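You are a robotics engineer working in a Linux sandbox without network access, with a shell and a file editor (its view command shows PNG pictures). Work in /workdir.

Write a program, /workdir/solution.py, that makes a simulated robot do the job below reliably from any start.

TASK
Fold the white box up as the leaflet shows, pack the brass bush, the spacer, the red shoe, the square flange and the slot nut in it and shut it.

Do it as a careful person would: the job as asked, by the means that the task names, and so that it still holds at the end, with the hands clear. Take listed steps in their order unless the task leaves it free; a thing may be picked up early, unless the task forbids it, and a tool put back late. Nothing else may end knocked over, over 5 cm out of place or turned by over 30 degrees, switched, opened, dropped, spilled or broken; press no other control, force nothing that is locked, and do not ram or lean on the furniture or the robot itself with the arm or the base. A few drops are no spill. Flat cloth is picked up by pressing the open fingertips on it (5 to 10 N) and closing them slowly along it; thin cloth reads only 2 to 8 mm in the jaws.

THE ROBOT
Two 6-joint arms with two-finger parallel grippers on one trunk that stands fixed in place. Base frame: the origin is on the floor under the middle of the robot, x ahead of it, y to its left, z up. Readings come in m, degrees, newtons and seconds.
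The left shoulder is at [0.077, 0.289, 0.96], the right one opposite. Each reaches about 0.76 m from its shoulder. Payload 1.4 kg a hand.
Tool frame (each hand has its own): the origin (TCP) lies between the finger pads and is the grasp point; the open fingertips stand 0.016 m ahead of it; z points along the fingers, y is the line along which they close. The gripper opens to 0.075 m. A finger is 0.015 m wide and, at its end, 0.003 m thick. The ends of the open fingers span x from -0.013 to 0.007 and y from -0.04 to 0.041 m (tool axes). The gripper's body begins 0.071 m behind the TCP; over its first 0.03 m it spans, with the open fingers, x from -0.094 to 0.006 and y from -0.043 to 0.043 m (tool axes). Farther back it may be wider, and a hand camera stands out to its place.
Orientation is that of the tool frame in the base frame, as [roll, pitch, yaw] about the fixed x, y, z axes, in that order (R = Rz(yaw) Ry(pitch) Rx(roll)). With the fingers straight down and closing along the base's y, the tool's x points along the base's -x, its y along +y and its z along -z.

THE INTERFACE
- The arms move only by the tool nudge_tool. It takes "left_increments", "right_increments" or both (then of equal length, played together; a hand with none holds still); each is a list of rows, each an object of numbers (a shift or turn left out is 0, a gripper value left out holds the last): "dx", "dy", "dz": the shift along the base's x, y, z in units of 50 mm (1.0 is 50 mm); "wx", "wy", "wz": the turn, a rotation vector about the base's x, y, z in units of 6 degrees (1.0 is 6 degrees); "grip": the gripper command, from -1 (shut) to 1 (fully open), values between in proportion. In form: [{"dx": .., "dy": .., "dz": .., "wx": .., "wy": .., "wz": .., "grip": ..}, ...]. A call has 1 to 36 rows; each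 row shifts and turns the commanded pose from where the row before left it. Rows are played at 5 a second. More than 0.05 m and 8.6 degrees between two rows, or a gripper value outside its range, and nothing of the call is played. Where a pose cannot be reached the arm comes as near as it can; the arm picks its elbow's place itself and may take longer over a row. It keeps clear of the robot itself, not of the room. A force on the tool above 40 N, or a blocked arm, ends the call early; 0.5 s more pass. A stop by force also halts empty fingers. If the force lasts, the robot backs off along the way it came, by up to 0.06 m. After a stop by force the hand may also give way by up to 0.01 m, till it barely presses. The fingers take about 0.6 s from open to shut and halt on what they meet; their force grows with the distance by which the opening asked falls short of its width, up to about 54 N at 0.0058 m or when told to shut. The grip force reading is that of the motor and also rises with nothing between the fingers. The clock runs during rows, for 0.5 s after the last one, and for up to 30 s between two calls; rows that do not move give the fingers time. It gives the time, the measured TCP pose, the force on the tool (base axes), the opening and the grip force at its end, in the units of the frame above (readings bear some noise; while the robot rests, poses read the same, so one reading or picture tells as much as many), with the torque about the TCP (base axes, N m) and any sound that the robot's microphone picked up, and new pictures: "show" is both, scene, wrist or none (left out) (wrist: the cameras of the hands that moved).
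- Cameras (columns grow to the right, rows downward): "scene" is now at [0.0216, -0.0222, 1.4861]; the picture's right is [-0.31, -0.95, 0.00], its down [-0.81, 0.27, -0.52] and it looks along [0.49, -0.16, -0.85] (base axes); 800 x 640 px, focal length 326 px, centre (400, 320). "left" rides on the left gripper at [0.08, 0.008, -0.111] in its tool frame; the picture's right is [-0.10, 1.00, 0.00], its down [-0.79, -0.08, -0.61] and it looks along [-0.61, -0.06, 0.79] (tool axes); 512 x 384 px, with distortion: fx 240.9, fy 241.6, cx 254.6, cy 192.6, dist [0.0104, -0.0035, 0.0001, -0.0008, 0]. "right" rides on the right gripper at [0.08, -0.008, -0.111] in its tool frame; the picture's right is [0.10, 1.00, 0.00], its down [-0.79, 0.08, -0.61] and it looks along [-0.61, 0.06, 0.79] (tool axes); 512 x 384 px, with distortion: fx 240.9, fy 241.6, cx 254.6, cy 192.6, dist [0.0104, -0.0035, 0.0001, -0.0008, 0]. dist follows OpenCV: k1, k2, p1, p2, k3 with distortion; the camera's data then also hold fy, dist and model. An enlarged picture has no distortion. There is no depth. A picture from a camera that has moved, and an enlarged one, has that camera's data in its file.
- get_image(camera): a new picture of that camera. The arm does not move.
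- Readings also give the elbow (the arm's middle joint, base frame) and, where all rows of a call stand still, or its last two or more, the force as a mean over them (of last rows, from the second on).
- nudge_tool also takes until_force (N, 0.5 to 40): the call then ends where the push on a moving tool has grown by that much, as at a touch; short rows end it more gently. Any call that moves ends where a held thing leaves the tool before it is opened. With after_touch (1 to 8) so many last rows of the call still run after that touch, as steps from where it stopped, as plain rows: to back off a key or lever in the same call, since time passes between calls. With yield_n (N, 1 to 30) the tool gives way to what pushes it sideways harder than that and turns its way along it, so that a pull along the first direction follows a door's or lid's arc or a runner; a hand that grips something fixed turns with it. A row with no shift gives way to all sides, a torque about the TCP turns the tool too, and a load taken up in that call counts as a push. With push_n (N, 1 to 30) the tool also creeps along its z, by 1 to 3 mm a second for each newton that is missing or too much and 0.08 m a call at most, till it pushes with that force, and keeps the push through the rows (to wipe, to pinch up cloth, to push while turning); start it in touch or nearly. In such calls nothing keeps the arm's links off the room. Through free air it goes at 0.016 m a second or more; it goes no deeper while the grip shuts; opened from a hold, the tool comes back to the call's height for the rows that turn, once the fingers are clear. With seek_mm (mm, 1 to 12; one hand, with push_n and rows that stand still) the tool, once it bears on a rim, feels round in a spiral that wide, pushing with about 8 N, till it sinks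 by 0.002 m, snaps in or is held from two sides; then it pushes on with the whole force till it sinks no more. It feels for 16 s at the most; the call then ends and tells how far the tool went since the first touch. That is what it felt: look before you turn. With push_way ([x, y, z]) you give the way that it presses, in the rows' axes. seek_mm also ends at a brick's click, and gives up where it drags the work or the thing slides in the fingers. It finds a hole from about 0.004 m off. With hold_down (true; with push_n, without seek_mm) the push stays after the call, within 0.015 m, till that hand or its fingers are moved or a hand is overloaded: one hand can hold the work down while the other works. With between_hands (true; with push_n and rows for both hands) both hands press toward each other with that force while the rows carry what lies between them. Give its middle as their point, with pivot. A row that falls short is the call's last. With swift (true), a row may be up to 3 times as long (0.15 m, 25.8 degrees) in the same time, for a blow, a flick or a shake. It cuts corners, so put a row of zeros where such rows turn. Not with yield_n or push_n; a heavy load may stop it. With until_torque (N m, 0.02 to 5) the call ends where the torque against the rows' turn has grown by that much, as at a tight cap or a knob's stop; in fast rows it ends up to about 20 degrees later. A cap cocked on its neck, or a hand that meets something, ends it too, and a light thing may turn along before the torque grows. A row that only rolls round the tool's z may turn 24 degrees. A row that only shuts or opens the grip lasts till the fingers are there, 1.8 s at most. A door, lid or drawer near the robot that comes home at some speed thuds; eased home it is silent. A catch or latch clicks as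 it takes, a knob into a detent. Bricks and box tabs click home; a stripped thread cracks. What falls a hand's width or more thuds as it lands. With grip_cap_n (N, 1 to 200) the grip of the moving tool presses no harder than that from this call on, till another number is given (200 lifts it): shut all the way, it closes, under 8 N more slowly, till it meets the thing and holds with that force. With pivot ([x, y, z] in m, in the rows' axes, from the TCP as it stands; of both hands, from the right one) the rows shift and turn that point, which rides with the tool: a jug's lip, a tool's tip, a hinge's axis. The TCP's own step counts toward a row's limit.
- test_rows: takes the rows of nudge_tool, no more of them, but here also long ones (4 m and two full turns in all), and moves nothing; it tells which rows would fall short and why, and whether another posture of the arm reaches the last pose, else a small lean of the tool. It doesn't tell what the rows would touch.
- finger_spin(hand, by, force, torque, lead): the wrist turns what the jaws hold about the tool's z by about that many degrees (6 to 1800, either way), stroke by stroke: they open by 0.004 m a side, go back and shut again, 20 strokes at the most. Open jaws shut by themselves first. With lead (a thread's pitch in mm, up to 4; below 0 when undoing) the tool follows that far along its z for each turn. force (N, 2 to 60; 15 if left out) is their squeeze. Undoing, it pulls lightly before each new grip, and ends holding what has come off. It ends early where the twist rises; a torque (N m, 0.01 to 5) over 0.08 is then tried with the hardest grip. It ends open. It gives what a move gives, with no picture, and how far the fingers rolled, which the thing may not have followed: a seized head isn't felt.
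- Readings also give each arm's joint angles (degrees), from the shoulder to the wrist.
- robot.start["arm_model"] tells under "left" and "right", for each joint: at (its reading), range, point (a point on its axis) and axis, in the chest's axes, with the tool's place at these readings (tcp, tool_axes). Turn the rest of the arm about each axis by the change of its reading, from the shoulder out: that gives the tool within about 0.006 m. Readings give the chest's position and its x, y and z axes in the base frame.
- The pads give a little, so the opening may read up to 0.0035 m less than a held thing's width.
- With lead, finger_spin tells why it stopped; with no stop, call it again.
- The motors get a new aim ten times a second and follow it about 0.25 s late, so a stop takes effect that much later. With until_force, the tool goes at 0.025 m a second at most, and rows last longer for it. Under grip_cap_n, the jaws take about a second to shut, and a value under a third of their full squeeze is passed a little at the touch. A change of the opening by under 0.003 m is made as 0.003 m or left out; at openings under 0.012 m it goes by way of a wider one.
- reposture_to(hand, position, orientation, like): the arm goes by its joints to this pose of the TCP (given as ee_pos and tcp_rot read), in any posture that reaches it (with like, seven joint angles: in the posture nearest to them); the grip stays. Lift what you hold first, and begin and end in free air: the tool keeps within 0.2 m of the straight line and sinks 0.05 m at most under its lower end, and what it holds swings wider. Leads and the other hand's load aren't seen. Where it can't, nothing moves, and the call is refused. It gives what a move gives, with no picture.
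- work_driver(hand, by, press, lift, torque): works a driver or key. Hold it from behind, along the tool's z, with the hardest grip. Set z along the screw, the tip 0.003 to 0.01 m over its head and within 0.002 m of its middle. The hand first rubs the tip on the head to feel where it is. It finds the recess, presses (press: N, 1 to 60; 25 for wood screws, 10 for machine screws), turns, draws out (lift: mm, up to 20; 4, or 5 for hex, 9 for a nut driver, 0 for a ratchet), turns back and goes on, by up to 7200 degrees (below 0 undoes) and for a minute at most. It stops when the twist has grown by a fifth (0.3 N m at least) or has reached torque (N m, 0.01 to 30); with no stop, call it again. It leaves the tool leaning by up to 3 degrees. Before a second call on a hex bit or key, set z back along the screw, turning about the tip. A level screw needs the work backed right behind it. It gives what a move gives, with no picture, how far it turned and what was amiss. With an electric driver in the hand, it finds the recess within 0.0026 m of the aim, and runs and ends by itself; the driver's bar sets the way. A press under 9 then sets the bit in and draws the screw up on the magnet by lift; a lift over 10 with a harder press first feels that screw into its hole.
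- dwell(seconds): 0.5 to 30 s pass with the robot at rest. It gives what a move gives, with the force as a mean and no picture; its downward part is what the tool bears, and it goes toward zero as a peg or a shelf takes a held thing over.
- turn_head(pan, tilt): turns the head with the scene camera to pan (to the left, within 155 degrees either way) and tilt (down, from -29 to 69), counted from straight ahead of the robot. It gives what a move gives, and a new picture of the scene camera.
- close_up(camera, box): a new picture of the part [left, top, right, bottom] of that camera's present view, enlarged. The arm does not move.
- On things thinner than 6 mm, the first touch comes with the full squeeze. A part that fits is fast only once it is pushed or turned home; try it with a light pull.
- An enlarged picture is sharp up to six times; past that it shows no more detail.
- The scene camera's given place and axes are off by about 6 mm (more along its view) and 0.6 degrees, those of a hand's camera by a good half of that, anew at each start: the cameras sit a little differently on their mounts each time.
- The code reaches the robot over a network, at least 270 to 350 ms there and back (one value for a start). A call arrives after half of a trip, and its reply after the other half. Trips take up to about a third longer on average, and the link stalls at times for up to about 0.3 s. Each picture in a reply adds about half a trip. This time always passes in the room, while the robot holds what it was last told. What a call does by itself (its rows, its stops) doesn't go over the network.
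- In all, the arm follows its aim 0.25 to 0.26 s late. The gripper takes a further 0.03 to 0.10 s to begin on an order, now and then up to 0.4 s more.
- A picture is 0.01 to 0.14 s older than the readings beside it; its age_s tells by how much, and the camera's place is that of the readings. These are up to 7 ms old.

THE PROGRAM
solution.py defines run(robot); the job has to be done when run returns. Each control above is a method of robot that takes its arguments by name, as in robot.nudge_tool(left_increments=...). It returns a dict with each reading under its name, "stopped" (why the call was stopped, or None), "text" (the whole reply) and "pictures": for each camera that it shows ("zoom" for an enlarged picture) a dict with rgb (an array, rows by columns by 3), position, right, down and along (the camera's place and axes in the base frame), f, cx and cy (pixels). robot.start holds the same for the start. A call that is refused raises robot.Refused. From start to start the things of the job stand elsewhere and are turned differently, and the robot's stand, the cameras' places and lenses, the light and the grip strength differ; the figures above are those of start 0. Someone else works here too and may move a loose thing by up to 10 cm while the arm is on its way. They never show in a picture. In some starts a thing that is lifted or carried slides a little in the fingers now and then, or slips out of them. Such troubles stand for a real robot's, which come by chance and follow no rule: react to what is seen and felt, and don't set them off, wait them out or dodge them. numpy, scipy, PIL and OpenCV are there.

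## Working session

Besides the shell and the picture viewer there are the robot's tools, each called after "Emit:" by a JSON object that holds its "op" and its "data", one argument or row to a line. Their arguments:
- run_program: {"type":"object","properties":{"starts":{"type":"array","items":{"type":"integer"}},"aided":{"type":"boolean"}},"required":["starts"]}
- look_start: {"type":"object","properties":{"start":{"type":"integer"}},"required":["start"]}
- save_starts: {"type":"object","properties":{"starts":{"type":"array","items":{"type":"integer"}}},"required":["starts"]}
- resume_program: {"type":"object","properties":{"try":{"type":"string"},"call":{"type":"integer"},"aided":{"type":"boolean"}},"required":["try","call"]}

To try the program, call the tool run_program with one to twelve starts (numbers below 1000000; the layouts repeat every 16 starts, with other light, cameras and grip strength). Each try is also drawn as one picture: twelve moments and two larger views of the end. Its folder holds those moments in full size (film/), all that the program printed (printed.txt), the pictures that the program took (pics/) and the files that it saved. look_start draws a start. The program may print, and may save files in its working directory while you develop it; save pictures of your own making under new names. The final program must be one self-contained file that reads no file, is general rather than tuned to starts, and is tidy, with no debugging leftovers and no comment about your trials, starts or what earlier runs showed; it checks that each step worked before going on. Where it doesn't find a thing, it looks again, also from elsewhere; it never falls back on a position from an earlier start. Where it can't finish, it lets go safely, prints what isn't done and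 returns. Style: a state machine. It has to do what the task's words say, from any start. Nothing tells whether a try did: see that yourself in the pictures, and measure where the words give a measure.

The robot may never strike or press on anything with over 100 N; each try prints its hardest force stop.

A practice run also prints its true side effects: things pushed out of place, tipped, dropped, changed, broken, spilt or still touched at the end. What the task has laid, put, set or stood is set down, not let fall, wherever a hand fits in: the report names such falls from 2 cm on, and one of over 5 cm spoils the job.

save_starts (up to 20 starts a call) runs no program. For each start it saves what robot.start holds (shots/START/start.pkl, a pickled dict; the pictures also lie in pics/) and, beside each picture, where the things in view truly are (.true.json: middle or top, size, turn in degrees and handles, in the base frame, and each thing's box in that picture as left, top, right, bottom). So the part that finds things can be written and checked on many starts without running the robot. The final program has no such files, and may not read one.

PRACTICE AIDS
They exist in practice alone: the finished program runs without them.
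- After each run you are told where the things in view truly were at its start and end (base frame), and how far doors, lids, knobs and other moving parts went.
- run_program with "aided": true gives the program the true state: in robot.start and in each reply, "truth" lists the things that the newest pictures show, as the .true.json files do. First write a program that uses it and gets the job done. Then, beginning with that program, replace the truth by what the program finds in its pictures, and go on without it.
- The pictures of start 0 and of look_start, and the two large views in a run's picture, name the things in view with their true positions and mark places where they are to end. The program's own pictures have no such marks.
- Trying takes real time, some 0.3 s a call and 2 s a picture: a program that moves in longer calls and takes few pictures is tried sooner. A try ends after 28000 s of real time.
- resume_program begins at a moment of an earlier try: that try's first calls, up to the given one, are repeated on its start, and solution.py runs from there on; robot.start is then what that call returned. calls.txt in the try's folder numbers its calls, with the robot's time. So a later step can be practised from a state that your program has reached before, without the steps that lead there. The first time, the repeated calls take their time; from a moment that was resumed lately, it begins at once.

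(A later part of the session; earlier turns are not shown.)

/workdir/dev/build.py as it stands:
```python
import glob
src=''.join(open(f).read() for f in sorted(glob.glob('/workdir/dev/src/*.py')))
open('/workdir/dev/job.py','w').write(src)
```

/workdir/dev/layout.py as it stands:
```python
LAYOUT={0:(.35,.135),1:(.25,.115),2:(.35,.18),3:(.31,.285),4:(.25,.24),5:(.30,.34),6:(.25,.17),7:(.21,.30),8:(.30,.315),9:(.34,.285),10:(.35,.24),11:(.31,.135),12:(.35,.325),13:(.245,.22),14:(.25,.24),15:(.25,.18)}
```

```bash
cd /workdir/dev; cat src/b_box.py src/c_vision.py
```

```text
# --------------------------------------------------------------------------------------------- box

CARD, WALL, LID = 2.8, 49.3, 153.1
Panel = namedtuple("Panel", "parent hinge out outline")


def make_panels():
    """The flat blank: each panel's parent, a point of its crease, the way it sticks out, its outline."""
    def both(half):
        return half + [(-x, y) for x, y in half[::-1]]

    panels = {
        "floor": (None, (0, 0), Y, both([(86.5, -81.5), (86.5, 81.5)])),
        "front": ("floor", (0, 81.5), Y, both([(87, 81.5), (87, 130.7)])),
        "top": ("front", (0, 130.7), Y, both([(83.4, 130.7), (83.4, 137.4)])),
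        "inner": ("top", (0, 137.4), Y,
                  both([(83.4, 137.4), (81.2, 183.7), (65, 183.7), (63, 186.6), (31, 186.6), (29, 183.7)])),
        "back": ("floor", (0, -81.5), -Y, both([(86.5, -130.9), (86.5, -81.5)])),
        "lid": ("back", (0, -130.9), -Y, both([(82.5, -284), (82.5, -130.9)])),
        "tuck": ("lid", (0, -284), -Y, both([(65.4, -323), (76.4, -284)]))}
    for sign, side in ((1, "far"), (-1, "near")):
        for name, parent, (hinge_x, hinge_y), out, outline in (
                (side, "floor", (86.5, 0), sign * X, [(86.5, -78.5), (135.7, -78.5), (135.7, 78.5), (86.5, 78.5)]),
                (side + " front ear", side, (86.5, 78.5), Y,
                 [(89.7, 78.5), (133.7, 78.5), (133.7, 117.5), (124.3, 137.6), (89.7, 137.6)]),
                (side + " back ear", side, (86.5, -78.5), -Y,
                 [(89.7, -135), (124.3, -135), (133.7, -114.5), (133.7, -78.5), (89.7, -78.5)]),
                (side + " wing", "lid", (82.5, -215), sign * X,
                 [(82.5, -136.5), (82.5, -277), (122.6, -261), (122.6, -181), (114, -165), (106, -153),
                  (98, -145), (90, -139.5)])):
            panels[name] = (parent, (sign * hinge_x, hinge_y), out, [(sign * x, y) for x, y in outline][::sign])
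    return {name: Panel(parent, vec(*hinge, CARD / 2), out, np.array(outline, "f4"))
            for name, (parent, hinge, out, outline) in panels.items()}


def make_rim(step=3):
    """Points on the panels' outlines: panel number, place, outward normal and whether the card is cut there."""
    rim = []
    for number, outline in [*enumerate(panel.outline for panel in PANELS.values()), *((0, slot) for slot in SLOTS)]:
        for a, b in zip(outline, np.roll(outline, -1, 0)):
            count = int(np.linalg.norm(b - a) / step)
            normal = unit(b - a)[::-1] * (1, -1)
            for k in range(count):
                point = a + (b - a) * (k + 0.5) / count
                beyond = tuple(map(float, point + 0.6 * normal))
                cut = any(outline is slot for slot in SLOTS) or all(
                    cv2.pointPolygonTest(panel.outline, beyond, False) < 0 for panel in PANELS.values())
                rim.append((number, *point, *normal, cut))
    rim = np.array(rim)
    flat = np.zeros((len(rim), 1))
    return rim[:, 0].astype(int), np.c_[rim[:, 1:3], flat + CARD / 2], np.c_[rim[:, 3:5], flat], rim[:, 5] > 0


def make_chart():
    """The number of the panel at each millimetre of the flat blank, 255 beside it."""
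    chart = np.full((700, 700), 255, "u1")
    for number, outline in [*enumerate(panel.outline for panel in PANELS.values()), *((255, slot) for slot in SLOTS)]:
        cv2.fillPoly(chart, [((outline + 350) * 16).astype("i4")], number, shift=4)
    return chart


PANELS = make_panels()
SLOTS = [np.array([(x - 18, 72.4), (x - 18, 76.7), (x + 18, 76.7), (x + 18, 72.4)], "f4") for x in (47, -47)]
RIM_PANEL, RIM_POINT, RIM_NORMAL, RIM_CUT = make_rim()
CHART = make_chart()


def hangs_on(name, hinge):
    return name == hinge or name is not None and hangs_on(PANELS[name].parent, hinge)


CARRIED = np.array([[hangs_on(name, hinge) for hinge in PANELS] for name in PANELS])

# How a flap is bent: where on its crease, the way it sticks out, its length, how far behind the crease a finger may
# stand, the pull that keeps this finger there, the angle and force of the last press, and the angle to be kept.
Flap = namedtuple("Flap", "hinge out length room brace peak press enough heave", defaults=(0,))
SIDES, LID_FLAPS = ("far", "near"), ("far wing", "near wing", "tuck")
FLAPS = {"top": Flap(PANELS["top"].hinge, Y, 53, 44, 4, 154, 6, 56, 34),
         "tuck": Flap(PANELS["tuck"].hinge, -Y, 39, 49, 1, 122, 0, 46),
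         **{side: Flap(PANELS[side].hinge - 50 * Y, PANELS[side].out, WALL, 59, 4, 165, 19, 80) for side in SIDES},
         **{wing: Flap(PANELS[wing].hinge - 5 * Y, PANELS[wing].out, 40.1, 50, 1, 174, 14, 94)
            for wing in ("far wing", "near wing")}}


def set_after(peak):
    """The angle that a crease keeps after it was bent this far."""
    return 0.6 * max(peak - 15, 0)


class Box:
    """Where the box stands and how far each crease is bent."""

    def __init__(self, x, y, yaw, table, angles=None):
        self.origin, self.yaw, self.R = vec(x, y, table), yaw, turn(Z, yaw)
        self.angles = dict(angles or dict.fromkeys(PANELS, 0.0))

    def changed(self, shift=(0, 0, 0), **angles):
        return Box(*(self.origin[:2] + shift[:2]), self.yaw + shift[2], self.origin[2], {**self.angles, **angles})

    def moved(self, pivot, shift, spin):
        """The box shifted and turned about one of its points."""
        turned = self.changed((0, 0, spin))
        return turned.changed((*(self.place(pivot) + shift - turned.place(pivot))[:2], 0))

    def slope(self, name):
        """How far a flap is bent; the top counts as one with the inner wall, and the back with the lid."""
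        return self.angles[name] + self.angles[{"top": "inner", "back": "lid"}.get(name, "floor")]

    def place(self, point):
        return self.origin + point @ self.R.T / 1000

    def local(self, p):
        return 1000 * (p - self.origin) @ self.R

    def way(self, point, R, tip, force=np.zeros(3), gap=None):
        """The way that puts a point of the tool (tip) on a point of the box and exerts a force there."""
        R, force = self.R @ R, self.R @ force
        lever = R @ tip / 1000
        return Way(self.place(point) - lever, R, gap, np.r_[force, np.cross(lever, force)])

    def frames(self):
        """For each panel the turn and shift from the flat blank to its present place in the box frame."""
        frames = {None: (np.eye(3), np.zeros(3))}
        for name, panel in PANELS.items():
            R, t = frames[panel.parent]
            bend = tilt(panel.out, self.angles[name])
            frames[name] = R @ bend, R @ (panel.hinge - bend @ panel.hinge) + t
        return tuple(np.array(part) for part in zip(*(frames[name] for name in PANELS)))

    def edges(self):
        """The rim points in the box frame."""
        R, t = (part[RIM_PANEL] for part in self.frames)
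        return np.einsum("nij,nj->ni", R, RIM_POINT) + t

    def covers(self, eye, targets):
        """For rays from the eye to targets (box frame), the share of the way at which they first meet card."""
        R, t = self.frames
        start, along = (eye - t)[:, None] @ R, (targets - eye) @ R
        share = (CARD / 2 * (1 + np.sign(start[..., 2] - CARD / 2)) - start[..., 2]) / (along[..., 2] + 1e-9)
        column, row = (np.clip(start[..., k] + share * along[..., k] + 350.5, 0, 699).astype(int) for k in (0, 1))
        return np.where((CHART[row, column] == np.arange(len(R))[:, None]) & (share > 0), share, np.inf).min(0)


# ------------------------------------------------------------------------------------------- parts

class Part(namedtuple("Part", "length width height round slot")):
    """Sizes in mm, whether it is round, and its place in the box."""

    def span(self, across):
        return self.length if across else self.width


PARTS = {"spacer": Part(42, 42, 17, True, (44, -31)),
         "square flange": Part(46, 46, 16, False, (40, 29)),
         "slot nut": Part(32, 30, 20, False, (-1, -35)),
         "brass bush": Part(38, 38, 20, True, (-44, -31)),
         "red shoe": Part(52, 26, 18, False, (-38, 31))}

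# The room kept for the other job's things, from the yellow line's front end; the taller ones stand farther back.
NEIGHBOURS = np.vstack([corners((depth - 0.02, depth, depth + 0.02), np.arange(start, 0.3, 0.02), np.arange(top, 0, -0.02))
                        for depth, start, top in ((0.09, 0.095, 0.025), (0.21, 0.045, 0.045), (0.31, 0.045, 0.125))])

# The middle of a part's foot and the heading of its length.
Spot = namedtuple("Spot", "p yaw")


def crown(name, spot):
    """Points round the top of a part."""
    part, angles = PARTS[name], np.arange(0, 360, 15)
    ring = np.c_[cos(angles), sin(angles)]
    if not part.round:
        ring /= np.abs(ring).max(1, keepdims=True)
    return spot.p + np.c_[ring * (part.length / 2, part.width / 2), np.full(len(ring), part.height)] @ turn(Z, spot.yaw).T / 1000


def grip(place, heading, lean, gap):
    """The way at which the fingers stand on both sides of a part's foot."""
    R = turn(Z, heading) @ ahead(lean)
    middle = R @ vec(0, 0, 8)
    return Way(place + vec(-middle[0], -middle[1], 4.5 - R[2] @ fingertip(R)) / 1000, R, gap)


# ------------------------------------------------------------------------------------------ vision

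def project(camera, points):
    ray = (points - camera["position"]) @ np.c_[camera["right"], camera["down"], camera["along"]]
    depth = np.maximum(ray[..., 2], 1e-3)
    x, y = ray[..., 0] / depth, ray[..., 1] / depth
    if "dist" in camera:
        k1, k2, p1, p2 = camera["dist"][:4]
        r = np.minimum(x * x + y * y, 4)
        grow = 1 + k1 * r + k2 * r * r
        x, y = x * grow + 2 * p1 * x * y + p2 * (r + 2 * x * x), y * grow + p1 * (r + 2 * y * y) + 2 * p2 * x * y
    return np.stack([camera["cx"] - 0.5 + camera["f"] * x, camera["cy"] - 0.5 + camera.get("fy", camera["f"]) * y], -1)


def corrected(camera, correction, about):
    """The camera turned about a point by the first three numbers and shifted by the last three."""
    R = exp_rot(correction[:3])
    return dict(camera, position=R @ (camera["position"] - about) + about + correction[3:],
                **{axis: R @ camera[axis] for axis in ("right", "down", "along")})


def sample(image, uv):
    return map_coordinates(image, [uv[..., 1], uv[..., 0]], order=1, mode="nearest")


def paint_hull(mask, camera, points):
    ahead = (points - camera["position"]) @ camera["along"] > 0.01
    if ahead.sum() > 2:
        hull = cv2.convexHull(np.clip(project(camera, points[ahead]), -2e4, 2e4).astype("i4"))
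        cv2.fillConvexPoly(mask, hull, 1)


# Points of the box's rim as a picture shows them: their numbers and places in the base frame, the nearest edge's
# place and normal in the picture, how clear that edge is (0 to 1) and a weight for its length.
Edges = namedtuple("Edges", "chosen points uv normal clear weight")

# A box and a correction of the camera that match a picture, the correction's covariance, and the edges found.
Fit = namedtuple("Fit", "box correction doubt edges")

# For each flap the angles that are tried when it is not seen where it should be.
BENDS = {**{side: [{side: angle} for angle in np.arange(0, 112, 2.5)]
            + [{side: angle, side + " front ear": ear, side + " back ear": ear}
               for angle in np.arange(70, 101, 2.5) for ear in (-12, -25, -38)] for side in SIDES},
         "back": [{"back": back, "lid": lid} for back in range(0, 94, 3) for lid in range(0, 96, 4) if lid < back + 20],
         "top": [{"front": front, "top": min(0.9 * slope, 60 + slope / 7), "inner": slope - min(0.9 * slope, 60 + slope / 7)}
                 for front in range(0, 94, 5) for slope in range(0, 181, 5) if slope < 125 + front],
         **{name: [{name: angle} for angle in range(-60, 115, 3)] for name in PANELS if name.endswith(" ear")},
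         **{name: [{name: angle} for angle in np.arange(0, 115, 2.5)] for name in LID_FLAPS}}


def merit(edges):
    return edges.weight @ (edges.clear - 0.4)


def match(edges, among=True):
    """The share of these edges that were found; it is low if there are only few."""
    return np.sum(edges.weight * among * (edges.clear > 0.3)) / (np.sum(edges.weight * among) + 3)


class View:
    """A picture with its camera's best known pose and a mask of what the robot itself hides."""

    def __init__(self, camera, hulls):
        self.camera, self.heeded = camera, np.arange(len(RIM_PANEL))
        self.tone = np.log(cv2.GaussianBlur(camera["rgb"].astype("f4"), (0, 0), 0.7) + 12)
        self.white = (1 + CHROMA) * self.tone[..., 2] - CHROMA * self.tone[..., 0]
        hidden = np.zeros(self.white.shape, "u1")
        for hull in hulls:
            paint_hull(hidden, camera, hull)
        self.hidden = cv2.dilate(hidden, np.ones((15, 15), "u1"))
        self.hidden[:4] = self.hidden[-4:] = self.hidden[:, :4] = self.hidden[:, -4:] = 1

    def shows(self, uv):
        return sample(self.hidden, uv) == 0

    def outline(self, box, camera, stride=1):
        """Where white card should be seen to end: rim numbers, places, and directions away from the white and along it.

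        A cut edge that faces the camera is a brown band, which may have white on either side.
        """
        chosen, eye = self.heeded[::stride], box.local(camera["position"])
        R, t = (part[RIM_PANEL[chosen]] for part in box.frames)
        middle, outward = (np.einsum("nij,nj->ni", R, flat[chosen]) for flat in (RIM_POINT, RIM_NORMAL))
        sight, cut = unit(eye - middle - t), RIM_CUT[chosen, None]
        face = R[:, :, 2] * np.sign(dot(sight, R[:, :, 2]))
        along = np.cross(face, outward)
        away = unit(np.cross(along, sight))
        front, back = (middle + t + CARD / 2 * side for side in (np.where(cut, face, away), -face))
        in_view = (1 - box.covers(eye, front)) * np.linalg.norm(eye - front, axis=1) < 1.8
        band = cut[:, 0] & (dot(sight, outward)[:, 0] > 0.3)
        inside, beyond = (np.isfinite(box.covers(eye, place)) for place in (front - 1.5 * away, middle + t + 3 * away))
        first, second = in_view & inside & (band | ~beyond), in_view & band & beyond
        chosen, points, away, along = (np.concatenate([a[first], b[second]]) for a, b in (
            (chosen, chosen), (front, back), (away, -away), (along, along)))
        return chosen, box.place(points), away @ box.R.T, along @ box.R.T

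    def edges(self, box, camera, reach, stride=1):
        """Looks for an edge within reach (pixels) of each point of the outline."""
        chosen, points, *directions = self.outline(box, camera, stride)
        uv, away, along = (project(camera, points + step / 1000) for step in (0, *directions))
        normal = unit(along - uv)[:, ::-1] * (1, -1)
        normal *= np.sign(dot(away - uv, normal))
        offsets = np.arange(-reach - 1.5, reach + 1.51, 0.5)
        profile = sample(self.white, uv[:, None] + offsets[:, None] * normal[:, None])
        drop, offsets = profile[:, :-4] - profile[:, 4:], offsets[3:-3]
        before, peak, after = drop[:, :-2], drop[:, 1:-1], drop[:, 2:]
        clear = np.clip((peak - 0.04) / CLEAR, 0, 1) * (peak >= np.maximum(before, after)) * np.exp(-(offsets / reach) ** 2)
        best = np.arange(len(uv)), np.argmax(clear, 1)
        bulge = np.minimum(before[best] - 2 * peak[best] + after[best], -1e-6)
        offset = offsets[best[1]] + 0.25 * np.clip((before[best] - after[best]) / bulge, -2, 2)
        seen, weight = self.shows(uv), np.minimum(np.linalg.norm(along - uv, axis=1), 1.5)
        return Edges(*(part[seen] for part in (chosen, points, uv + offset[:, None] * normal, normal, clear[best], weight)))

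    def slide(self, box, reach, swing):
        """The box where the contrast across its outline is best, within a reach (m) and a swing (degrees)."""
        _, points, away, _ = self.outline(box, self.camera, 6)
        count, middle, best = int(np.clip(reach / 0.012, 6, 24)), points.mean(0), []
        shifts = corners(*[np.linspace(-reach, reach, 2 * count + 1)] * 2, [0])
        for spin in np.linspace(-swing, swing, 2 * int(max(swing / 3, 3)) + 1):
            inner, outer = (project(self.camera, (points + side * (0.002 + 0.6 * reach / count) * away - middle) @ turn(Z, spin).T
                                    + middle + shifts[:, None]) for side in (-1, 1))
            step = np.clip(sample(self.white, inner) - sample(self.white, outer), -0.5, 0.5)
            scores = ((step - 0.12) * (self.shows(inner) & self.shows(outer))).sum(1)
            best.append((scores.max(), spin, shifts[scores.argmax()]))
        _, spin, shift = max(best, key=lambda option: option[0])
        box = box.moved(box.local(middle), shift, spin)
        return self.slide(box, 0.018, 4) if reach > 0.03 else box

    def fit(self, box, about, spread, bend, correction=np.zeros(6), reaches=(8, 6, 4, 3, 2, 2)):
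        """Fits a correction of the camera about a point, and the creases' angles; spread and bend are their priors."""
        scale = np.r_[spread, 0, np.full(len(PANELS) - 1, bend)]
        numbers, first = np.r_[correction / spread, np.zeros(len(PANELS))], box
        for reach in reaches:
            camera = corrected(self.camera, (numbers * scale)[:6], about)
            edges, (R, t) = self.edges(box, camera, reach), box.frames
            uv, *moved = (((project(camera, edges.points + step) - edges.uv) * edges.normal).sum(1) for step in (0, *1e-4 * np.eye(3)))
            slope = (np.transpose(moved) - uv[:, None]) / 1e-4
            hinges = box.place(np.einsum("nij,nj->ni", R, [panel.hinge for panel in PANELS.values()]) + t)
            axes = np.einsum("nij,nj->ni", R, [np.cross(panel.out, Z) for panel in PANELS.values()]) @ box.R.T
            swing = (np.cross(axes, edges.points[:, None] - hinges) * slope[:, None]).sum(2) * CARRIED[RIM_PANEL[edges.chosen]]
            J = np.c_[np.cross(slope, edges.points - about), -slope, np.radians(swing)] * scale
            misses = uv - J @ numbers
            for _ in range(4):
                weight = edges.weight * (edges.clear > 0.1) / (1 + ((misses + J @ numbers) * 4 / reach) ** 2)
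                covariance = np.linalg.inv(J.T * weight @ J + np.eye(len(scale)))
                numbers = -covariance @ (J.T * weight @ misses)
            box = first.changed(**{name: first.angles[name] + change for name, change in zip(PANELS, (numbers * scale)[6:])})
        correction = (numbers * scale)[:6]
        return Fit(box, correction, covariance[:6, :6] * np.outer(spread, spread),
                   self.edges(box, corrected(self.camera, correction, about), 2))

    def search(self, fit, flap, about, spread):
        """The best of a fit and of those that start from other likely angles of a flap."""
        camera, fits = corrected(self.camera, fit.correction, about), [self.fit(fit.box, about, spread, 6, fit.correction)]
        options = sorted((fit.box.changed(**angles) for angles in BENDS[flap]),
                         key=lambda option: -merit(self.edges(option, camera, 5, 2)))
        for _ in range(3):
            fits.append(self.fit(options[0], about, spread, 6, fit.correction))
            options = [option for option in options
                       if max(abs(option.angles[name] - options[0].angles[name]) for name in PANELS) > 8]
        best = max(fits, key=lambda fit: merit(fit.edges))
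        return best if merit(best.edges) > merit(fits[0].edges) + 2 else fits[0]

    def track(self, box, about, spread, reach, bent=(), suspect=()):
        """The box as this picture shows it, within reach (m) of where it was, and the share of its outline that matches.

        The bent flaps are searched at all angles, the suspect ones only if they are not seen where they should be.
        """
        rest = copy.copy(self)
        rest.heeded = np.flatnonzero(~CARRIED[:, np.isin(list(PANELS), bent)].any(1)[RIM_PANEL])
        starts = box, rest.slide(box, reach, 4 + 150 * reach)
        fit = max((rest.fit(start, about, spread, 5) for start in starts), key=lambda fit: merit(fit.edges))
        for flap in (*bent, *suspect):
            if flap in bent or match(fit.edges, np.isin(list(PANELS), list(BENDS[flap][0]))[RIM_PANEL[fit.edges.chosen]]) < 0.7:
                fit = self.search(fit, flap, about, spread)
        found = fit.box.moved(fit.box.local(about), -fit.correction[3:], -np.degrees(fit.correction[2]))
        return found, match(fit.edges)


CHROMA, CLEAR, GOOD = 0.7, 0.2, 0.8
```

```bash
cd /workdir/dev; cat src/d_cell.py src/d_eyes.py harness.py
```

```text
# ------------------------------------------------------------------------------------------ motion

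class Cell:
    """The robot: moves along ways and pictures with corrected cameras."""

    def __init__(self, robot):
        self.robot = robot
        self.left, self.right = Arm("left", robot.start), Arm("right", robot.start)
        self.arms = self.left, self.right
        self.scene = robot.start["pictures"]["scene"]
        self.scene_error = np.zeros(6)
        self.clicks = 0
        self.table = self.edge = self.line = None

    def other(self, arm):
        return self.right if arm is self.left else self.left

    def call(self, control, **arguments):
        try:
            reply = getattr(self.robot, control)(**arguments)
        except self.robot.Refused as refusal:
            raise Setback(f"{control} was refused: {refusal}") from None
        self.clicks += str(reply.get("heard")).count("click")
        if "left_ee_pos" in reply:
            for arm in self.arms:
                arm.update(reply)
        return reply

    def plan(self, courses, step, swing):
        """Commands that take the arms through their ways on straight lines, step (mm) or swing (degrees) at a time."""
        commands, joints = [], {arm: arm.q for arm in courses}
        for number in range(len(next(iter(courses.values())))):
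            legs = {arm: ([arm.aim, *ways][number], ways[number]) for arm, ways in courses.items()}
            count = int(0.98 + max(max(0.5, 1000 * np.linalg.norm(goal.p - start.p) / step,
                                       np.degrees(np.linalg.norm(log_rot(goal.R @ start.R.T))) / swing,
                                       np.linalg.norm((goal.load - start.load)[:3]) / 5) for start, goal in legs.values()))
            for share in np.arange(1, count + 1) / count:
                commands.append({})
                for arm, (start, goal) in legs.items():
                    order, joints[arm], room = arm.order(between(start, goal, share), joints[arm])
                    if room < 0:
                        raise Setback(f"the {arm.name} arm cannot reach far enough")
                    commands[-1][arm] = Way(*order, goal.gap)
        return commands

    def play(self, commands, holding=False, **options):
        """Sends commands as rows. Card that springs out of the jaws ends a call; the rest is then sent anew."""
        while commands:
            last = {arm: Way(*arm.command) for arm in commands[0]}
            rows, owners = {arm: [] for arm in last}, []
            for number, command in enumerate(commands[:30]):
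                deltas = {arm: np.r_[(way.p - last[arm].p) / 0.05, np.degrees(log_rot(way.R @ last[arm].R.T)) / 6]
                          for arm, way in command.items()}
                parts = int(1.02 + max(max(np.linalg.norm(delta[:3]), np.linalg.norm(delta[3:]) / 1.4)
                                       for delta in deltas.values()))
                if len(owners) + parts > 36:
                    break
                for arm, way in command.items():
                    row = dict(zip(("dx", "dy", "dz", "wx", "wy", "wz"), map(float, deltas[arm] / parts)))
                    if way.gap is not None:
                        row["grip"] = float(np.clip(2 * way.gap / OPEN - 1, -1, 1))
                    rows[arm] += [row] * parts
                owners, last = owners + [number] * parts, command
            resting = {arm: (arm.read, arm.command) for arm in self.arms if arm not in rows}
            reply = self.call("nudge_tool", **{arm.name + "_increments": rows[arm] for arm in rows}, **options)
            trouble = reply["stopped"] or "".join(re.findall(r".*(?:reach|commanded pose).*", reply["text"]))
            if not trouble:
                for arm, way in last.items():
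                    arm.command = way[:2]
                commands = commands[owners[-1] + 1:]
                continue
            for arm in rows:
                arm.yield_command()
            for holder, (read, pressing) in resting.items():
                holder.command = read
                self.play([{holder: Way(*pressing)}] * 2)
            self.left.adrift = self.right.adrift = True
            row = re.search(r"row (\d+).*left the tool", trouble)
            if not row:
                raise Setback(f"a move was stopped ({trouble})")
            if holding:
                raise Slip("what the jaws held has slipped out")
            commands = commands[owners[int(row[1]) - 1]:]

    def anchor(self, arm):
        """A stop leaves the commanded pose known only roughly; this sets it anew, in free air."""
        p, R = arm.command
        self.call("reposture_to", hand=arm.name, position=p.tolist(), like=np.insert(arm.q, 2, 0).tolist(),
                  orientation=Rotation.from_matrix(R).as_euler("xyz", degrees=True).tolist())
        arm.adrift = False

    def move(self, arm, ways, step=30, swing=7, rest=0, along=None, **options):
        """Takes an arm through ways, and the other arm at the same time through the ways given as along."""
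        courses = {arm: ways, self.other(arm): along} if along else {arm: ways}
        commands = self.plan(courses, step, swing)
        self.play(commands + commands[-1:] * rest, **options)
        for moved, course in courses.items():
            moved.aim = course[-1]._replace(gap=None)
            if not moved.aim.load.any() and np.linalg.norm(moved.read[0] - moved.command[0]) > 0.04:
                moved.yield_command()
                moved.adrift = True
                raise Setback(f"the {moved.name} hand has not followed its command")

    def travel(self, arm, goal, **options):
        """Swings the joints evenly to a way in free air, high over what stands beyond the yellow line."""
        def heights(way):
            points = way.p + np.vstack(hand_hulls(OPEN)) @ way.R.T / 1000
            beyond = self.line is not None and points[:, 1].max() > self.line + 0.01 and points[:, 0].max() > self.edge + 0.2
            return points[:, 2].min(), self.table + 0.15 if beyond else 0

        _, end, room = arm.order(goal)
        if room < 0:
            raise Setback(f"the {arm.name} arm cannot reach far enough")
        begin, ways = arm.order(arm.aim, arm.q)[1], []
        count = int(np.abs(end - begin).max() / 8) + 1
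        for share in np.arange(1, count) / count:
            q = begin + share * (end - begin)
            way = arm.way_at(q, goal.gap)
            low, needed = heights(way)
            dip = max((1 - share) * heights(arm.aim)[0] + share * heights(goal)[0], needed) - low
            raised = arm.above(way, 1000 * dip) if dip > 0.002 else way
            ways.append(raised if arm.order(raised, q)[2] > 0 else way)
        self.move(arm, [*ways, goal], step=40, swing=8, **options)
        if arm.adrift:
            self.anchor(arm)
        else:
            arm.trim = np.clip(arm.trim + 0.2 * (goal.p - arm.pose().p), -0.006, 0.006)

    def rise(self, arm, height):
        """Takes the load off, then lifts the hand by some millimetres."""
        eased = [arm.aim._replace(load=np.zeros(6))] * 2 if arm.aim.load.any() else []
        self.move(arm, [*eased, arm.above(arm.aim, height)])

    def park(self, arm):
        """Swings the arm out to its side, where it hides nothing from the scene camera."""
        aside = Way(*arm.chain(vec(-45, 0, 95, 72, 90, 0))[:2])
        if np.linalg.norm(arm.aim.p - aside.p) > 0.03:
            self.travel(arm, aside)

    def hulls(self):
        """Convex pieces of both arms in the base frame."""
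        cube, pieces = corners(*[(-0.045, 0.045)] * 3), []
        for arm in self.arms:
            hand, joints = arm.pose(), arm.chain(arm.q)[2]
            pieces += [hand.p + hull @ hand.R.T / 1000 for hull in hand_hulls(arm.gap)]
            pieces += [np.vstack([a + cube, b + cube]) for a, b in zip(joints[1:-1], joints[2:])]
        return pieces

    def hand_view(self, arm):
        camera = self.call("get_image", camera=arm.name)["pictures"][arm.name]
        own, hulls = 9 * self.arms.index(arm), self.hulls()
        return View(corrected(camera, arm.basis(arm.q) @ arm.errors, arm.read[0]),
                    hulls[own:own + 3] + hulls[9 - own:18 - own])

    def scene_view(self, middle=None, radius=0.0):
        """A new picture of the scene camera, or of its part round a point."""
        if middle is None:
            camera = self.call("get_image", camera="scene")["pictures"]["scene"]
        else:
            half = self.scene["f"] * radius / np.linalg.norm(middle - self.scene["position"])
            u, v = project(self.scene, middle)
            window = [float(edge) for edge in (u - half, v - 0.8 * half, u + half, v + 0.8 * half)]
            camera = self.call("close_up", camera="scene", box=window)["pictures"]["zoom"]
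        return View(corrected(camera, self.scene_error, self.scene["position"]), self.hulls())

    def face(self, point):
        """Turns the head to a point."""
        ray = point - self.scene["position"]
        pan, down = np.degrees([np.arctan2(ray[1], ray[0]), np.arctan2(-ray[2], np.hypot(*ray[:2]))])
        self.scene = self.call("turn_head", pan=float(pan), tilt=float(min(down, 69)))["pictures"]["scene"]


# ---------------------------------------------------------------------------------------- looking

class Eyes(Cell):
    """Keeps track of the box and the parts."""

    def __init__(self, robot):
        super().__init__(robot)
        self.box, self.parts, self.measured = None, {}, False

    def expect(self, **angles):
        self.box = self.box.changed(**angles)

    def check_hand(self, arm):
        view, hand, known = self.hand_view(arm), arm.pose().p, len(arm.lessons)
        spread = np.repeat([0.08, 0.02], 3) / min(1 + known, 5)
        correction, information, match = view.fit(
            lambda numbers: (self.box, corrected(view.camera, numbers, hand)), spread, known < 4)
        if match > 0.6:
            doubt = 4 * np.linalg.inv(information) + np.diag(np.repeat([0.002, 0.0007], 3) ** 2)
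            weight = np.linalg.cholesky(np.linalg.inv(doubt)).T
            arm.learn(weight @ arm.basis(arm.q), weight @ correction)
        return correction, match
"""Development harness: checkpoints, truth log, optional truth in place of vision."""
import sys,pickle,os,traceback,time
sys.path.insert(0,'/workdir/dev')
exec(open('/workdir/dev/build.py').read())
import job
from job import *
np.set_printoptions(precision=1,suppress=True,linewidth=200)
TRUE={'front wall':'front','wall top':'top','inner wall':'inner','back wall':'back','lid':'lid','left side':'far','right side':'near','left front ear':'far front ear','right front ear':'near front ear','left back ear':'far back ear','right back ear':'near back ear','left lid wing':'far wing','right lid wing':'near wing','lid flap':'tuck'}
SHORT={'far front ear':'fF','near front ear':'nF','far back ear':'fB','near back ear':'nB','far wing':'fW','near wing':'nW'}
KNOWN={'time_s','stopped','text','pictures','truth','heard','chest position','chest axes','head pan, tilt'}
class Tap:
    def __init__(s,robot,n=0): s.r=robot; s.n=n; s.start=robot.start; s.Refused=robot.Refused; s.T={}; s.last=robot.start; s.shots=[]; s.calls=[]; s.sounds=''; s.note(robot.start)
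    def note(s,r):
        s.now={x['name'].replace('white box ',''):x for x in r.get('truth') or []}; s.T.update(s.now)
    def __getattr__(s,k):
        def f(**a):
            r=getattr(s.r,k)(**a); s.n+=1; s.note(r); s.sounds+=str(r.get('heard') or '')+(' STOP:'+r['stopped'][11:70] if r.get('stopped') else '')
            if 'left_ee_pos' in r: s.last=r
            odd=[x for x in r if x not in KNOWN and not x.startswith(('left_','right_')) and 'allow' not in x and 'stops so' not in x and r[x]] 
            if odd: s.sounds+=' KEYS:'+str({x:str(r[x])[:200] for x in odd})
            s.calls.append((k,a,r['text']))
            return r
        return f
LOG=None
LAYOUT={}
exec(open('/workdir/dev/layout.py').read())
def log(*a): print(*a,file=LOG,flush=True)
class Dev(Job):
    truthful=True; table=.74; lost=.095
    def angles(s,fresh=True):
        T=s.robot.now if fresh else s.robot.T
        return {TRUE.get(n,n):t['now'] for n,t in T.items() if 'now' in t}
    def true_box(s):
        T=s.robot.T; b=T['white box']; yaw=wrap(b['yaw']-180); now=s.robot.now
        P=[(PANELS[TRUE[n]].hinge[:2]*([1,1]),np.array(now[n]['pivot'][:2])) for n in('front wall','back wall','left side','right side') if n in now]
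        if len(P)>1:
            a=np.array([p for p,_ in P]); c=np.array([p for _,p in P])*1000; a0=a-a.mean(0); c0=c-c.mean(0)
            y=np.degrees(np.arctan2((a0[:,0]*c0[:,1]-a0[:,1]*c0[:,0]).sum(),(a0*c0).sum())); yaw=yaw+np.clip(y-yaw,-.5,.5)*.7
        return Box(*b['centre'][:2],yaw,.74,{**dict.fromkeys(PANELS,0.),**s.angles(False)})
    def brief(s):
        T=s.robot.now; o=''
        if 'white box' in T and s.box: b=T['white box']; d=s.box.local(np.array(b['centre'])).round().astype(int); y=wrap(b['yaw']-180-s.box.yaw); o=(f"box{d} {y:.0f}" if abs(d).max()>1 or abs(y)>1 else '')+(f" tilt{b['tilt']}" if b['tilt'] else '')
        A=s.angles(); old=s.__dict__.setdefault('seen',{})
        o+=' '+' '.join(f'{SHORT.get(n,n)}={v:.0f}' for n,v in A.items() if abs(v-old.get(n,0))>.7)
        old.update({n:v for n,v in A.items() if abs(v-old.get(n,0))>.7})
        return o
    def play(s,commands,**k):
        f=sys._getframe(1)
        if f.f_code.co_name=='move': f=f.f_back
        name=f.f_code.co_name; n=s.fine.get(name,999)
        def show(arm):
            p=arm.pose(); J=arm.chain(arm.q)[3]; fl=J@(arm.FLEX*arm.torques()); p=Way(p.p-fl[:3],exp_rot(-fl[3:])@p.R); b=s.box or Box(0,0,0,.74); snd=s.robot.sounds; s.robot.sounds=''
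            tips=sorted([b.local(p.p+p.R@fingertip(p.R,y*arm.gap/2)/1000).round().astype(int) for y in((-1,1) if arm.gap>8 else (0,))],key=lambda t:t[2])
            log(s.robot.n,f'{name}:{f.f_lineno}',arm.name[0],*tips,f"g{arm.gap:.1f}"+(f"/{s.robot.last[arm.name+'_grip_force']:.0f}" if 0.5<arm.gap<74 else ''),'F',(arm.effort()@b.R).round().astype(int),f"ft{np.linalg.norm(s.robot.last[arm.name+'_ft_force']):.0f}",s.brief(),snd,f'APART {s.apart():.0f}'*int(s.apart()<20))
            if name in s.probe: s.err(arm)
        for i in range(0,len(commands),n):
            try: super().play(commands[i:i+n],**k)
            finally:
                if not(name in('travel','rise') and s.quiet):
                    if s.film and s.box and name in s.film: s.peek()
                    [show(a) for a in commands[0] if f.f_code.co_name!='play']
            if any(np.linalg.norm(a.read[0]-a.command[0])>s.lost for a in commands[0]): raise RuntimeError('lost command')
    def anchor(s,arm):
        lag=lambda:np.r_[1000*(arm.read[0]-arm.command[0]),np.degrees(log_rot(arm.read[1]@arm.command[1].T))]
        a=lag(); t=s.robot.last['time_s']; super().anchor(arm); log(s.robot.n,'anchor',arm.name,a,lag(),round(s.robot.last['time_s']-t,1))
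    def apart(s):
        H=s.hulls(); axes=np.vstack([np.eye(3),s.left.pose().R.T,s.right.pose().R.T]).T
        return 1000*min(np.maximum((a@axes).min(0)-(b@axes).max(0),(b@axes).min(0)-(a@axes).max(0)).max() for a in H[:5] for b in H[9:14])
    def err(s,arm):
        v=s.hand_view(arm); h=arm.pose(); b=s.true_box()
        x,i,m=v.fit(lambda n:(b,corrected(v.camera,n,h.p+h.R@[0,0,.016])),np.repeat([.03,.008],3),False)
        log('   err',np.degrees(x[:3]),x[3:]*1000@b.R,round(m,2),'sd',1000*np.sqrt(np.diag(np.linalg.inv(i)))[3:])
    def peek(s,r=.17):
        s.scene_view(s.box.place(vec(*s.focus)),r)
    def keep(s,kind,v):
        s.robot.shots.append(dict(n=s.robot.n,kind=kind,cam=v.camera,hidden=v.hidden,T=dict(s.robot.T),now=list(s.robot.now),box=s.box and (s.box.origin,s.box.yaw,dict(s.box.angles))))
    def locate(s,arm=None):
        if not s.truthful:
            r=super().locate(arm); log(s.robot.n,'locate',s.box.origin*1000,round(s.box.yaw,1),s.brief()); return r
        v=s.hand_view(arm) if arm else s.scene_view(s.box.place(vec(0,-50,0)) if s.box else vec(.45,-.25,.74),.3 if s.box else .45)
        s.keep(arm.name if arm else 'scene',v); b=s.true_box()
        b.angles={**(s.box.angles if s.box else b.angles),**s.angles()}
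        s.box=b; log(s.robot.n,'locate',b.origin*1000,round(b.yaw,1),s.brief())
    def find_table(s):
        s.table=.74; s.face(vec(.45,-.1,.74)); s.locate(); s.edge,s.line=LAYOUT[int(os.getcwd().split('start')[-1])%16]
    def true_part(s,name):
        t=s.robot.T[name]; return Spot(vec(*t['centre'][:2],t['foot_top_z'][0]),t['yaw'])
    def find_parts(s):
        v=s.scene_view(); s.keep('parts',v); s.parts={n:s.true_part(n) for n in PARTS}
    def find_part(s,name,arm):
        v=s.hand_view(arm); s.keep(name,v); s.parts[name]=s.true_part(name); return s.parts[name]
    def posture(s,arm,options,needs):
        o=super().posture(arm,options,needs); m=arm.margin(needs(o))
        if m<10: log('   posture',sys._getframe(1).f_code.co_name,[i for i,x in enumerate(options) if x is o],round(m))
        return o
    def route(s,name,targets):
        t=time.time(); r=super().route(name,targets); log('route',name,r and (r[0].name,r[1],r[2],round(r[3]),round(r[5])),round(time.time()-t,1)); return r
    def check_hand(s,arm):
        x,m=super().check_hand(arm); log(s.robot.n,'hand',arm.name[0],np.degrees(x[:3]),x[3:]*1000,round(m,2)); return x,m
def run(robot,resume=None,stop=None,film=(),focus=(0,30,20),truthful=True,quiet=True,goal=(.44,-.12,2),cls=None,edge=.35,fine={},probe=(),most=999,state=None,setbacks=2):
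    global LOG
    LOG=open('log.txt','w'); saves={}; cls=cls or Dev; count=0
    if resume:
        saves=pickle.load(open(f'/workdir/runs/{resume[0]}/saves.pkl','rb')); saves={k:v for k,v in saves.items() if k<=resume[1]}
        name,blob=saves[resume[1]]; j=cls.__new__(cls); j.__dict__.update(pickle.loads(blob)); T=j.robot; j.robot=Tap(robot,resume[1]); j.robot.T={**T,**j.robot.T}
    else:
        j=cls(Tap(robot)); name='survey'
    [a.__dict__.setdefault('lessons',a.__dict__.get('views')) for a in j.arms]; j.__dict__.setdefault('table',.74); [a.__dict__.setdefault('vigour',1.) for a in j.arms]
    name=state or name; j.__dict__.setdefault('clicks',0); [a.__dict__.setdefault('adrift',True) for a in j.arms]; j.fine=fine; j.probe=probe; j.film,j.focus,j.truthful,j.quiet=film,focus,truthful,quiet
    try:
        while name:
            saves[j.robot.n]=(name,pickle.dumps({**{k:v for k,v in j.__dict__.items() if not callable(v)},'robot':j.robot.T})); log('==',name,j.robot.n,j.robot.last.get('time_s')); count+=1
            if count>most: break
            if name==stop: break
            try: nxt=getattr(j,name)(); name=nxt and nxt.__name__
            except Setback as e:
                log('SETBACK',e); print('SETBACK',name,str(e)[:90]); setbacks-=1; name=setbacks>=0 and 'recover'
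    except Exception: log(traceback.format_exc()); print('EXCEPTION')
    finally:
        if j.box: j.peek(); log('end',j.angles())
        pickle.dump(saves,open('saves.pkl','wb')); pickle.dump(j.robot.shots,open('shots.pkl','wb')); pickle.dump(j.robot.calls,open('calls.pkl','wb'))
```

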